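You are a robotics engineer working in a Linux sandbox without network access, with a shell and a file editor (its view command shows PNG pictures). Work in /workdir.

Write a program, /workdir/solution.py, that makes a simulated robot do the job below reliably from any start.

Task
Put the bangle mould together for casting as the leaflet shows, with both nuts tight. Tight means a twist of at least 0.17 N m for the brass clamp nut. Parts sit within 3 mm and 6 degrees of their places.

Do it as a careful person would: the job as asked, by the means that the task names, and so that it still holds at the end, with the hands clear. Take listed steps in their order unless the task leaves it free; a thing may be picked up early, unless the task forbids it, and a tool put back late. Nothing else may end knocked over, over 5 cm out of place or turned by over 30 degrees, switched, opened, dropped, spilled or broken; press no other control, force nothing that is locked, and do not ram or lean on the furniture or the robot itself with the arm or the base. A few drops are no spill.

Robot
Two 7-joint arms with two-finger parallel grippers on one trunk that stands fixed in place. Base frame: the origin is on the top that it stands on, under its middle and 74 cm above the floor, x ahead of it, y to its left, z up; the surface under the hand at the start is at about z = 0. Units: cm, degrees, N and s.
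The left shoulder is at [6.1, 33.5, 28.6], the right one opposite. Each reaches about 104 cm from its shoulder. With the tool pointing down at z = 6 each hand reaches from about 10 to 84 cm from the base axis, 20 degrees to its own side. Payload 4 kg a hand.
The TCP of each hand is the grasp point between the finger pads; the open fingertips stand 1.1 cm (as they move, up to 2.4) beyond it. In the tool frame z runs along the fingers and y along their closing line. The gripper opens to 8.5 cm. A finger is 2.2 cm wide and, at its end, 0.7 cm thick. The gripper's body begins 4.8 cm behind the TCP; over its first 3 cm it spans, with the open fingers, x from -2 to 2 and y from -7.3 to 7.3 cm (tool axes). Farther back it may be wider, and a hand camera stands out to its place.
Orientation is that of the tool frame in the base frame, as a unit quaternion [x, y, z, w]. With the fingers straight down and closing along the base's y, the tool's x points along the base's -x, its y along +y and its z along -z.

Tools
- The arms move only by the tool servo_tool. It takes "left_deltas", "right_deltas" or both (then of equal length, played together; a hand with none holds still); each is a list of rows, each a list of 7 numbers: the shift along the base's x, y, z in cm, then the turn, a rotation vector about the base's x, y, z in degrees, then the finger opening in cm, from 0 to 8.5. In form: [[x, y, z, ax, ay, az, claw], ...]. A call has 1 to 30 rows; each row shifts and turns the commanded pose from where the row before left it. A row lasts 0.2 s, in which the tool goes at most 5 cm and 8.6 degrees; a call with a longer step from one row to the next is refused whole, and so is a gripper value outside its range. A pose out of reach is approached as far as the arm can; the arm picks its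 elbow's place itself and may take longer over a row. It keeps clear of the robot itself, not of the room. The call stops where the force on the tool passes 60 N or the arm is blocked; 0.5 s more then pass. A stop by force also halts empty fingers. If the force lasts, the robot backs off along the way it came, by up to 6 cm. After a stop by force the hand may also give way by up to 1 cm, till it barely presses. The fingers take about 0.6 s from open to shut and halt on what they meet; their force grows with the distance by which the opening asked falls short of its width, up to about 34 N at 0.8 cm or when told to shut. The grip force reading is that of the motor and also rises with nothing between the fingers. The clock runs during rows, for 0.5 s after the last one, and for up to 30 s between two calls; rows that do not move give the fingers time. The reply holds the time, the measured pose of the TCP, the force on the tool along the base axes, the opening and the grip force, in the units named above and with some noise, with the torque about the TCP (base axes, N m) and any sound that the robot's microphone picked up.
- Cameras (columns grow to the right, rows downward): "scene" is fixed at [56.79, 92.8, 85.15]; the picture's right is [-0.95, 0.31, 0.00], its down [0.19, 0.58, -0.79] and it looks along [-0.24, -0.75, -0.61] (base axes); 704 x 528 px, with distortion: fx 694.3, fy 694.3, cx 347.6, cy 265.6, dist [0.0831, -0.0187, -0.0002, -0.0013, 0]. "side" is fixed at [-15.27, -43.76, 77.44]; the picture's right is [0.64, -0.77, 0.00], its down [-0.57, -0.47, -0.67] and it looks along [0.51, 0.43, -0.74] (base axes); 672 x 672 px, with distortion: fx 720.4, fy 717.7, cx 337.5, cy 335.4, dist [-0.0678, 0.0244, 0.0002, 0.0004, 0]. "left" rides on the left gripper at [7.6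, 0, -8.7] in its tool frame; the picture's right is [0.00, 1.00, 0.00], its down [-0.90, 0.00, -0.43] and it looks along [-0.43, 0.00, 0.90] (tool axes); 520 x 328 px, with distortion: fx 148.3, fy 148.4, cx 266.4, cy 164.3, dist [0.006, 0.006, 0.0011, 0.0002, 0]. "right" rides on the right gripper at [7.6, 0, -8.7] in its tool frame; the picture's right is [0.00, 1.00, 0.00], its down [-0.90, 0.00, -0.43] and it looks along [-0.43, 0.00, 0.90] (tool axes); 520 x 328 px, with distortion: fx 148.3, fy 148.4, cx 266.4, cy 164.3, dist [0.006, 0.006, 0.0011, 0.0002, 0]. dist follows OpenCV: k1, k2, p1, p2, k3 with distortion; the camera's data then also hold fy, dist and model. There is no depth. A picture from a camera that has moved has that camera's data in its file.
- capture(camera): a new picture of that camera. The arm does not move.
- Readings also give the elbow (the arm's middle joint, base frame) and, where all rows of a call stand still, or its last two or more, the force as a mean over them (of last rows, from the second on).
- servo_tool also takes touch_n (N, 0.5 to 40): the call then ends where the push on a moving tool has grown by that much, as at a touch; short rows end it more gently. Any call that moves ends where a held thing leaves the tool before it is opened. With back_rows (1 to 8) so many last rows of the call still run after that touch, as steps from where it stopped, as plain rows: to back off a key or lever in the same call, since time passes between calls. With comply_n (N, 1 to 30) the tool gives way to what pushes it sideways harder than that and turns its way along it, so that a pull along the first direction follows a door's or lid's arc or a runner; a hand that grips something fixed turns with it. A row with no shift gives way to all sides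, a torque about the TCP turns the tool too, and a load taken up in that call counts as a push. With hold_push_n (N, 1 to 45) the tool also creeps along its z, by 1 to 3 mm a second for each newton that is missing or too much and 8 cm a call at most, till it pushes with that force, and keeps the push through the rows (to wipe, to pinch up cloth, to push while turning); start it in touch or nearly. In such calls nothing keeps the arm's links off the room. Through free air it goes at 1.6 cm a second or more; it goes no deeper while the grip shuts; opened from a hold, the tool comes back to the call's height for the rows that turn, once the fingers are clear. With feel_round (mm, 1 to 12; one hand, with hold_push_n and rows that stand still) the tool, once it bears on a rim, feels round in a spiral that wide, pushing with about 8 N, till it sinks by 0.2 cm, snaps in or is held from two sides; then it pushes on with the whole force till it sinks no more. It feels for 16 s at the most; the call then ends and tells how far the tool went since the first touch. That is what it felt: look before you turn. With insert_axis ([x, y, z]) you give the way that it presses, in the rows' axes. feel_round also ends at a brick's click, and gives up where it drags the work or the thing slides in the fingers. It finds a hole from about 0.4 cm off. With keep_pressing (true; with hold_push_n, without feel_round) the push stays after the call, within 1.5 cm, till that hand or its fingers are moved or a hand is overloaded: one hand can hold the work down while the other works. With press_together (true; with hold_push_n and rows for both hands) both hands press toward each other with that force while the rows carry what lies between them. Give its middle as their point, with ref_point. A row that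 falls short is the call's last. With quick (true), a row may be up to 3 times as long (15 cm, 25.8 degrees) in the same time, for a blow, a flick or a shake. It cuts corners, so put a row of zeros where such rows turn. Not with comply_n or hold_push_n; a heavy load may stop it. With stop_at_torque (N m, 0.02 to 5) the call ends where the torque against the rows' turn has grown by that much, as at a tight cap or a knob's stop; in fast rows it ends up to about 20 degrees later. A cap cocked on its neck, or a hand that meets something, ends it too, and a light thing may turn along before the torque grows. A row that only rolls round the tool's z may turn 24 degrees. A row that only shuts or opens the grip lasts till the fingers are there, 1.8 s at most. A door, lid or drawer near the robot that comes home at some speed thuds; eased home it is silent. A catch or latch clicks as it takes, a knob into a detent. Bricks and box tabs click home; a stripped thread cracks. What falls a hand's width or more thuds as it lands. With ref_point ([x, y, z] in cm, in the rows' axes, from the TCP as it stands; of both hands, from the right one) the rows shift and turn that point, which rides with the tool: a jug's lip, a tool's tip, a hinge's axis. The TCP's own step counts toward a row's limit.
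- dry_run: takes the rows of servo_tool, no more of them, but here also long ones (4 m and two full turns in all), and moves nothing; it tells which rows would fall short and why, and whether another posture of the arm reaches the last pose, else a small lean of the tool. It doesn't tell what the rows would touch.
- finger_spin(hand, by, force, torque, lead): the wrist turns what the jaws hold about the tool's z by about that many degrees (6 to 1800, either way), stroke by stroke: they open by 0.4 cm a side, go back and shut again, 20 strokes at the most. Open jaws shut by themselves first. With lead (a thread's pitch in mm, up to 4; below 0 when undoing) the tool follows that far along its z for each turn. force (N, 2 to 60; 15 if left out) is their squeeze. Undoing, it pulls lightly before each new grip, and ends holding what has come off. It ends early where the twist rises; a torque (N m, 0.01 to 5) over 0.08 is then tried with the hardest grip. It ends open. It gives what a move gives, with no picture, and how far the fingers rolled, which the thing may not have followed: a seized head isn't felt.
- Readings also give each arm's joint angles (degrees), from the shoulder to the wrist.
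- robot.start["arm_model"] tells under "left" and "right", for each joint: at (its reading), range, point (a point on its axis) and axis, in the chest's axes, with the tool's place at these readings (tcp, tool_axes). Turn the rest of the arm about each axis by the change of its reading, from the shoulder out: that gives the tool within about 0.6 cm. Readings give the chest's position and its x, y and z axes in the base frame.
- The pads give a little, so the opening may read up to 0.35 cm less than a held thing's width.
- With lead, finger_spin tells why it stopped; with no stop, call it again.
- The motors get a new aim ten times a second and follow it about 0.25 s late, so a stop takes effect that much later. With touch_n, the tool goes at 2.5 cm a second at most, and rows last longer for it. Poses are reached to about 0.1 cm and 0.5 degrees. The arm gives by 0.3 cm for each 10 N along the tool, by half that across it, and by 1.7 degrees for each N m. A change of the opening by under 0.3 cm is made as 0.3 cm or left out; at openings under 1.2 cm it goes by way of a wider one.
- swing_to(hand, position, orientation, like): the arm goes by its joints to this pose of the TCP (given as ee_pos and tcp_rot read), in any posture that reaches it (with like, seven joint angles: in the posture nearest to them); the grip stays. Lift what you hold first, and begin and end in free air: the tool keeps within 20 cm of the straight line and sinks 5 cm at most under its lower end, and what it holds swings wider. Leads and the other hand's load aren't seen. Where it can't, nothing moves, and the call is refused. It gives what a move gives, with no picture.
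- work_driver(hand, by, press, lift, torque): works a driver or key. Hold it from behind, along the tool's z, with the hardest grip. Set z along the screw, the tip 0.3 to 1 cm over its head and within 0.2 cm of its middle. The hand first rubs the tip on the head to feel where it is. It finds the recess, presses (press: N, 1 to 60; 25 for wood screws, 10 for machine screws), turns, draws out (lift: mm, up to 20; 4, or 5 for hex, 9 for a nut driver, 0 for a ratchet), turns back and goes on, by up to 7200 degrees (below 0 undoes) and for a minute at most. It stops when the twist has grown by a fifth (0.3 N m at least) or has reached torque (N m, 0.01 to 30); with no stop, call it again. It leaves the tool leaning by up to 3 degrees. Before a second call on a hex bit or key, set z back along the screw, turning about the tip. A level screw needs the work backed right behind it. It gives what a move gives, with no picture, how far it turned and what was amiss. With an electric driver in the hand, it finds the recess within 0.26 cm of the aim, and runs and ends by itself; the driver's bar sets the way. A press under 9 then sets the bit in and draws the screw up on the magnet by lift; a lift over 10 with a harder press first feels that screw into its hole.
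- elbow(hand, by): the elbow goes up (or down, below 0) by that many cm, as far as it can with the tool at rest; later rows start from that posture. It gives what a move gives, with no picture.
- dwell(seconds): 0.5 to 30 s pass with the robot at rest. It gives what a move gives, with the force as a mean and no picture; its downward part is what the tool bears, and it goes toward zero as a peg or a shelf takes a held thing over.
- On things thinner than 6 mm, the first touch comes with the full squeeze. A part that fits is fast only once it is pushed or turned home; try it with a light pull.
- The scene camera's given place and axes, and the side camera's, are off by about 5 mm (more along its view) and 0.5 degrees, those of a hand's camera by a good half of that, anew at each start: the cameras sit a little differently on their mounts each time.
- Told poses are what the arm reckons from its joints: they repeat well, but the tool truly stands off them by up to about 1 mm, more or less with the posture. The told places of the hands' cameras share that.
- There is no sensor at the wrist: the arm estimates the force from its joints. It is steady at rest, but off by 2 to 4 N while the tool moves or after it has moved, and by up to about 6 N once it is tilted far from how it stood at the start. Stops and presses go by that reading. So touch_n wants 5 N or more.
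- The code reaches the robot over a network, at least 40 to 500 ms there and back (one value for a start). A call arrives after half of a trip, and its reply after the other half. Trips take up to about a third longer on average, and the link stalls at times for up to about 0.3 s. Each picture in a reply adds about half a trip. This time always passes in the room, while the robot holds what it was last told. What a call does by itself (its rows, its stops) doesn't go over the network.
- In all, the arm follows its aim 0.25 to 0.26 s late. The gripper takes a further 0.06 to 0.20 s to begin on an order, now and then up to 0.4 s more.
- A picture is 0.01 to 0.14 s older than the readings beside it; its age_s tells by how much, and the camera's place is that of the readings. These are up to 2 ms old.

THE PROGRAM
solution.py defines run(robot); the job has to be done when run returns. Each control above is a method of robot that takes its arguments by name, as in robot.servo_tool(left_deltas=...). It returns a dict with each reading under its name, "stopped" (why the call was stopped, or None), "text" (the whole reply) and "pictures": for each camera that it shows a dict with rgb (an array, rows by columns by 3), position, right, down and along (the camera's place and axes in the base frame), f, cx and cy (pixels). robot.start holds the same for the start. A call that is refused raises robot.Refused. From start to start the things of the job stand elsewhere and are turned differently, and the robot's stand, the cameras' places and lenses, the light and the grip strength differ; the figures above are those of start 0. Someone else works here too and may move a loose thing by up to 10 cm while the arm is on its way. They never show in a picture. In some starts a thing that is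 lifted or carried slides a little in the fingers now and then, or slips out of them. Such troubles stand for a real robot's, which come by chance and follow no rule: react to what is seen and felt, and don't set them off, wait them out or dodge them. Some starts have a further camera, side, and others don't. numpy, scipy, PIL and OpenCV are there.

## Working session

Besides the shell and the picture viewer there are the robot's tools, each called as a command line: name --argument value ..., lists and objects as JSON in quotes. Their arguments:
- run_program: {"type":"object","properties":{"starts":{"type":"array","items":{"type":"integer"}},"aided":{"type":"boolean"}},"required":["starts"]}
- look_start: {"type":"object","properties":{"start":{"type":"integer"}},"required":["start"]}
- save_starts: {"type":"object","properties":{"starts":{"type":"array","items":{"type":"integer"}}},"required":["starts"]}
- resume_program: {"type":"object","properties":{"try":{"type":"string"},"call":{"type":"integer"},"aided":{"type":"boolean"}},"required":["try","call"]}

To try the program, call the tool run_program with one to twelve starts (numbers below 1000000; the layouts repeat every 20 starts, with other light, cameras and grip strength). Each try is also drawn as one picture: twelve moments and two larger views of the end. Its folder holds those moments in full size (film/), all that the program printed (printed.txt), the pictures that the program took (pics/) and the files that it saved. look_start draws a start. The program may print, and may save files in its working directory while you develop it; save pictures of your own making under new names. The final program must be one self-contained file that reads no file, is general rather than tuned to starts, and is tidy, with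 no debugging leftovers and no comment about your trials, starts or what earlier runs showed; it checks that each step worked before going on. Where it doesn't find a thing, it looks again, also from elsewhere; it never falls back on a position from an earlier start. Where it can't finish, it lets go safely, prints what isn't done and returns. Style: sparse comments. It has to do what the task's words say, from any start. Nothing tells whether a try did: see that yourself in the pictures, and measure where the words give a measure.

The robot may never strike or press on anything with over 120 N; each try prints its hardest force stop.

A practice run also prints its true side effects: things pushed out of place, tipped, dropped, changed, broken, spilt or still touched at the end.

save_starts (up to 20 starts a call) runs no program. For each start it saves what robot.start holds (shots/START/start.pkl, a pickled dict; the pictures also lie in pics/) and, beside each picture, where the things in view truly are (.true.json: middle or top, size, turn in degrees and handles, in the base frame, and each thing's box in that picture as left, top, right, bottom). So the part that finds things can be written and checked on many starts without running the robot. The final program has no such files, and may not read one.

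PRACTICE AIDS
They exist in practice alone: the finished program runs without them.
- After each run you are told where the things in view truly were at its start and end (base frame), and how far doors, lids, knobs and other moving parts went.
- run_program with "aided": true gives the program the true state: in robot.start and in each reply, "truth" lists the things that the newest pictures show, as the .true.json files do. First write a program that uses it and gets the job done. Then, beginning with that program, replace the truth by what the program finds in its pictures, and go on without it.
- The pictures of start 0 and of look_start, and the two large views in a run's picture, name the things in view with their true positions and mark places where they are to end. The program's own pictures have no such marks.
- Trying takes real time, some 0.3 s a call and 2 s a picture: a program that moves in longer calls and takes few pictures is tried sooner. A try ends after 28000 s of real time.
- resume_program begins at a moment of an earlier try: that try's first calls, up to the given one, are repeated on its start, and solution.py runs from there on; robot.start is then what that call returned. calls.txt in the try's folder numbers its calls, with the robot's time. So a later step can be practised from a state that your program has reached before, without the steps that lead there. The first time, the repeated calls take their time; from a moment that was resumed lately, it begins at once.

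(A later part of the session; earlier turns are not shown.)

View /workdir/runs/069_start276/film.png

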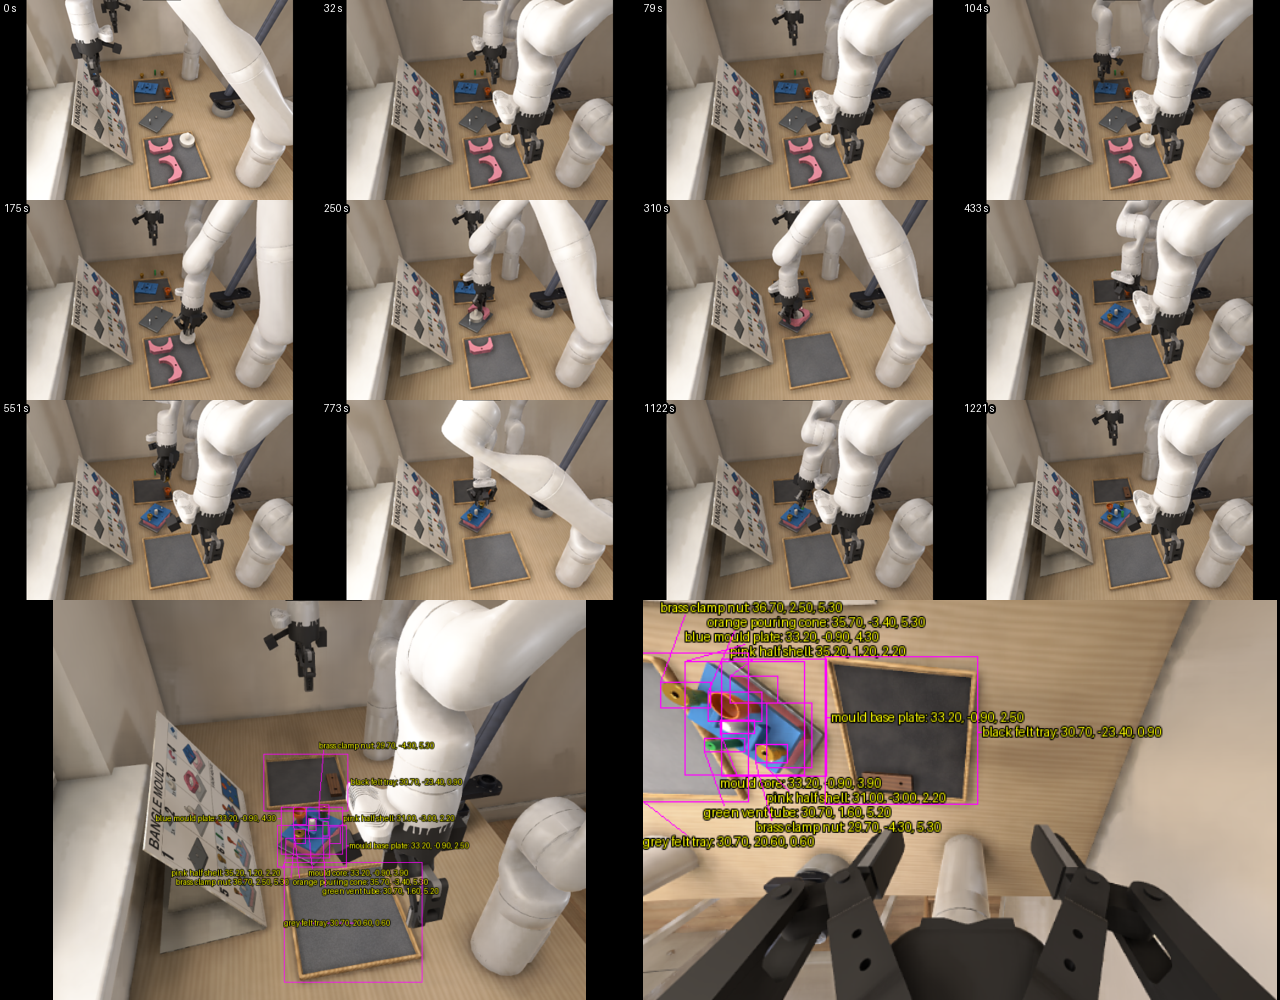

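View /workdir/runs/069_start280/film.png

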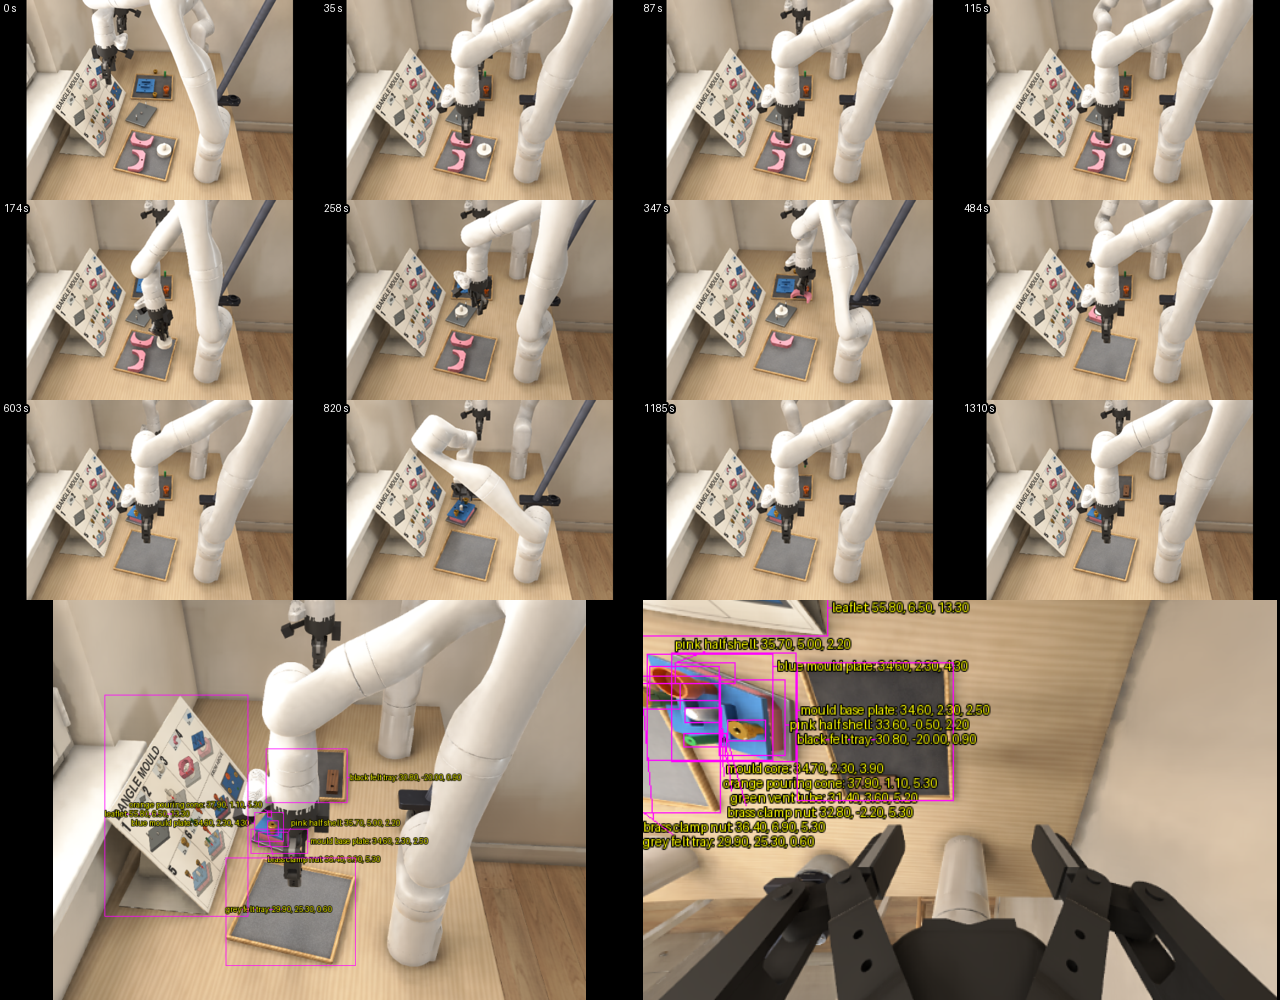

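View /workdir/runs/069_start281/film.png

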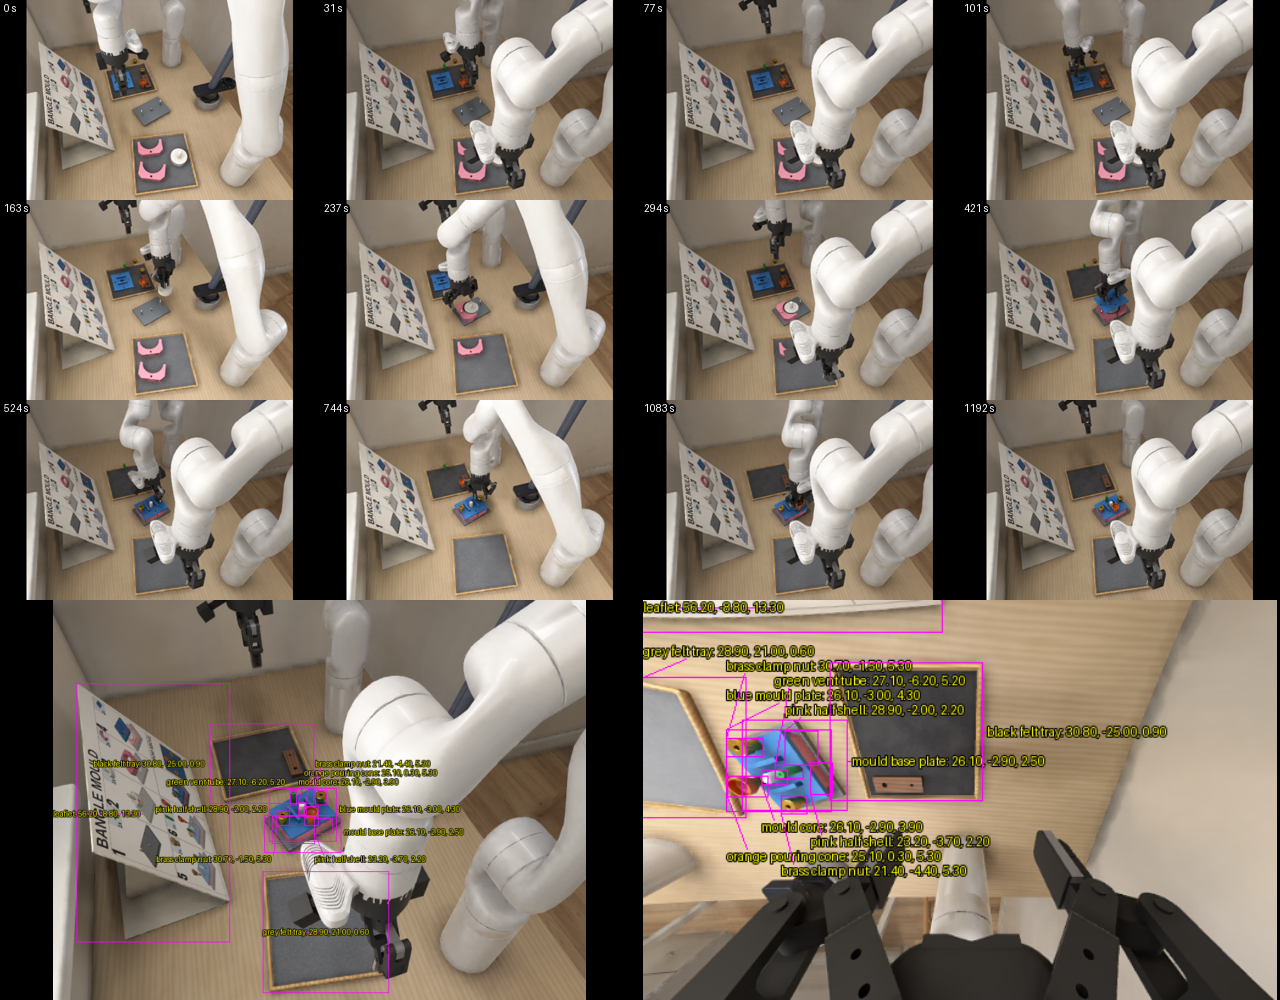

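View /workdir/runs/069_start283/film.png

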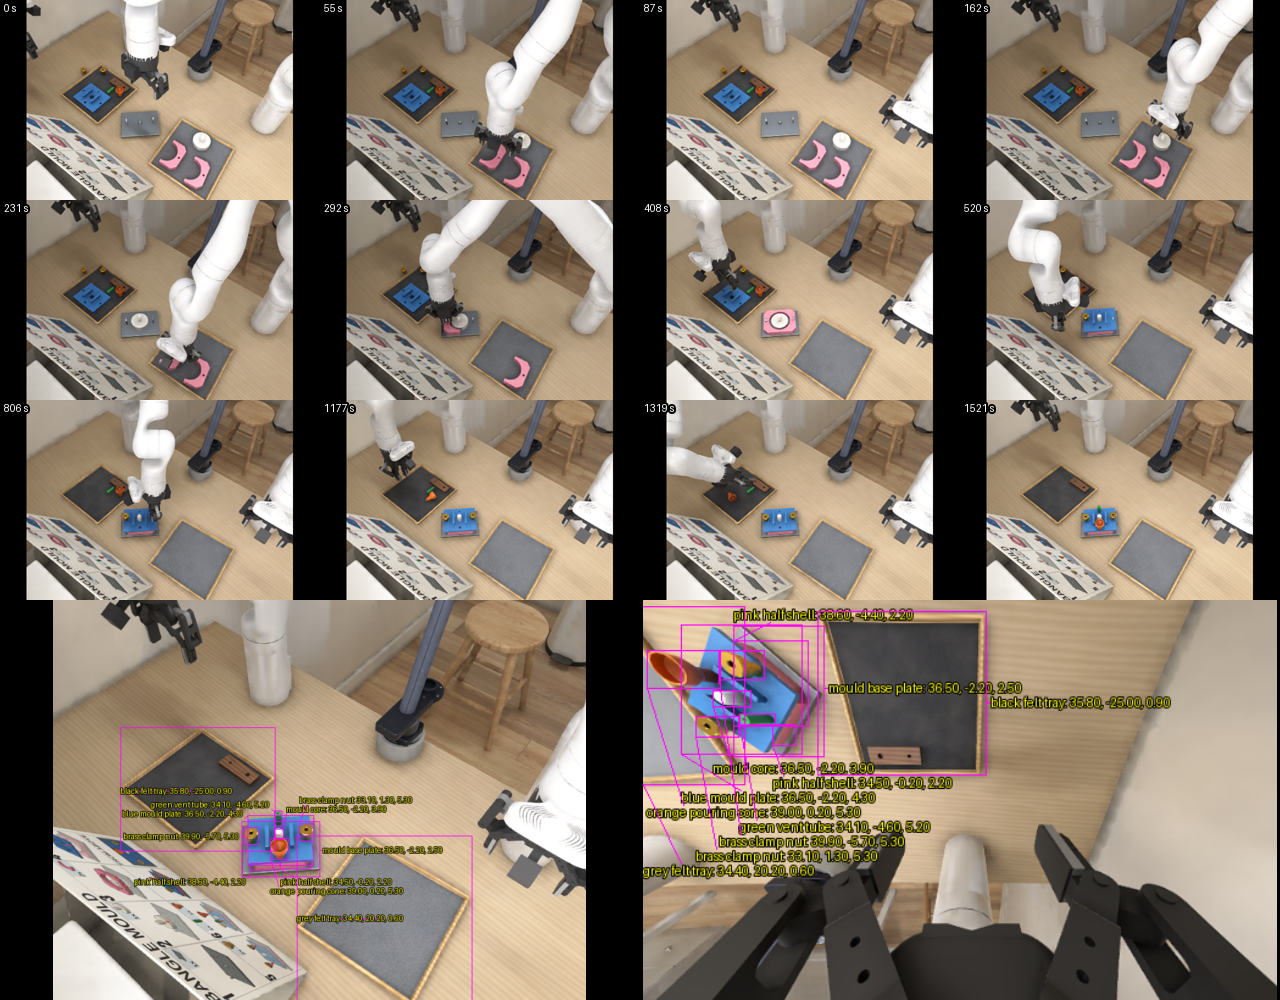

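View /workdir/runs/069_start295/film.png

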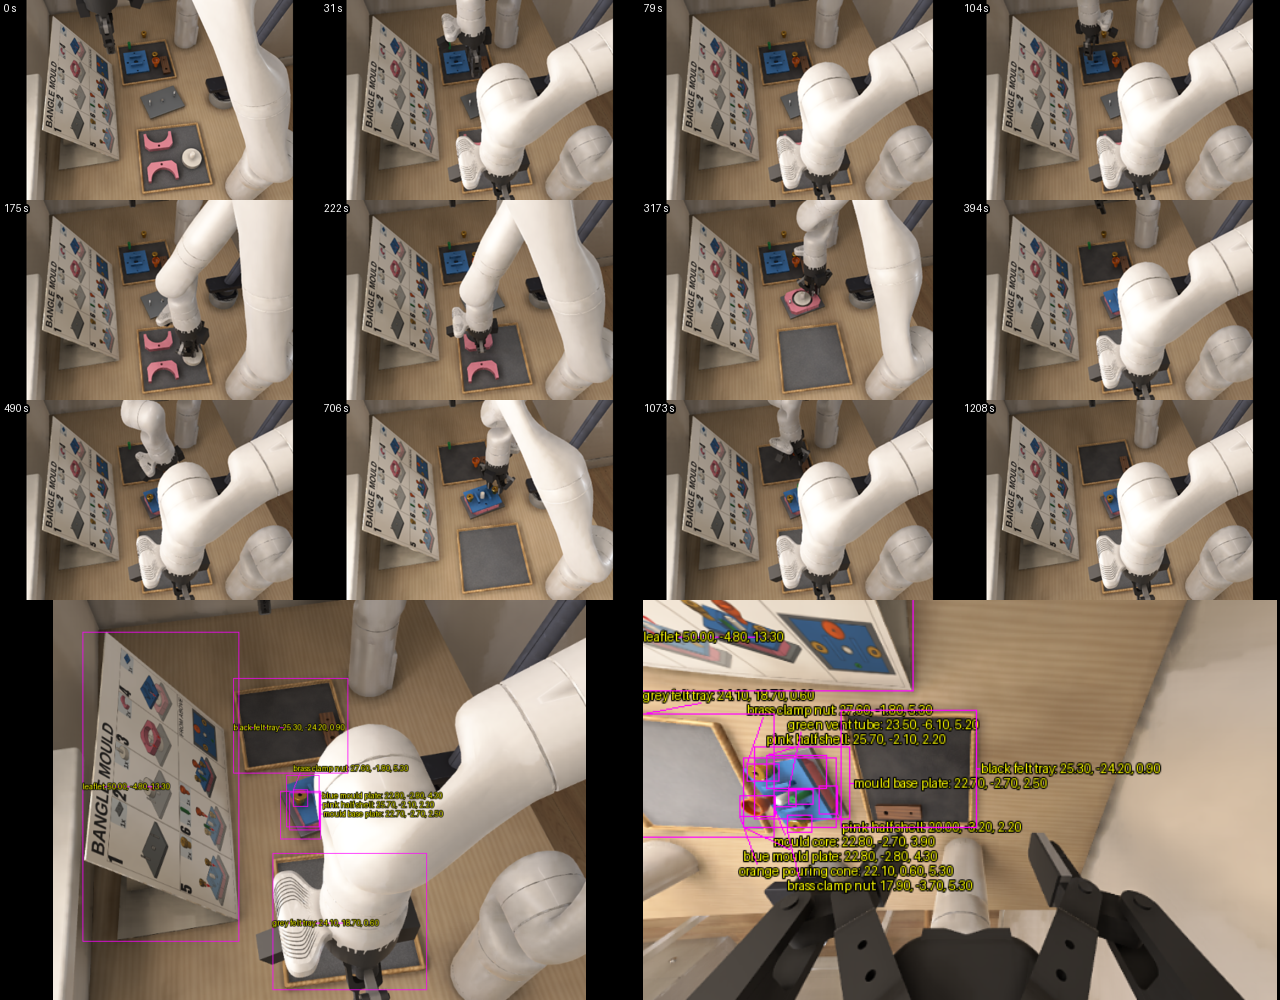

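```bash
cd /workdir; for d in runs/069_start*; do echo "$d $(wc -l < $d/calls.txt) $(tail -1 $d/calls.txt) $(md5sum < $d/solution.py | cut -c1-8)"; done; md5sum solution.py
```

```text
runs/069_start272 389 389 1201.1 s swing_to fae9e5d0
runs/069_start273 386 386 1114.3 s swing_to fae9e5d0
runs/069_start274 511 511 1484.6 s swing_to fae9e5d0
runs/069_start276 436 436 1220.7 s swing_to fae9e5d0
runs/069_start277 380 380 1015.4 s swing_to fae9e5d0
runs/069_start278 394 394 1076.5 s swing_to fae9e5d0
runs/069_start279 384 384 1189.0 s swing_to fae9e5d0
runs/069_start280 414 414 1310.2 s swing_to fae9e5d0
runs/069_start281 476 476 1192.4 s swing_to fae9e5d0
runs/069_start283 489 489 1520.9 s swing_to fae9e5d0
runs/069_start284 518 518 1388.6 s swing_to fae9e5d0
runs/069_start295 415 415 1207.9 s swing_to fae9e5d0
fae9e5d05f4a89669feea02e6d5b10ee  solution.py
```

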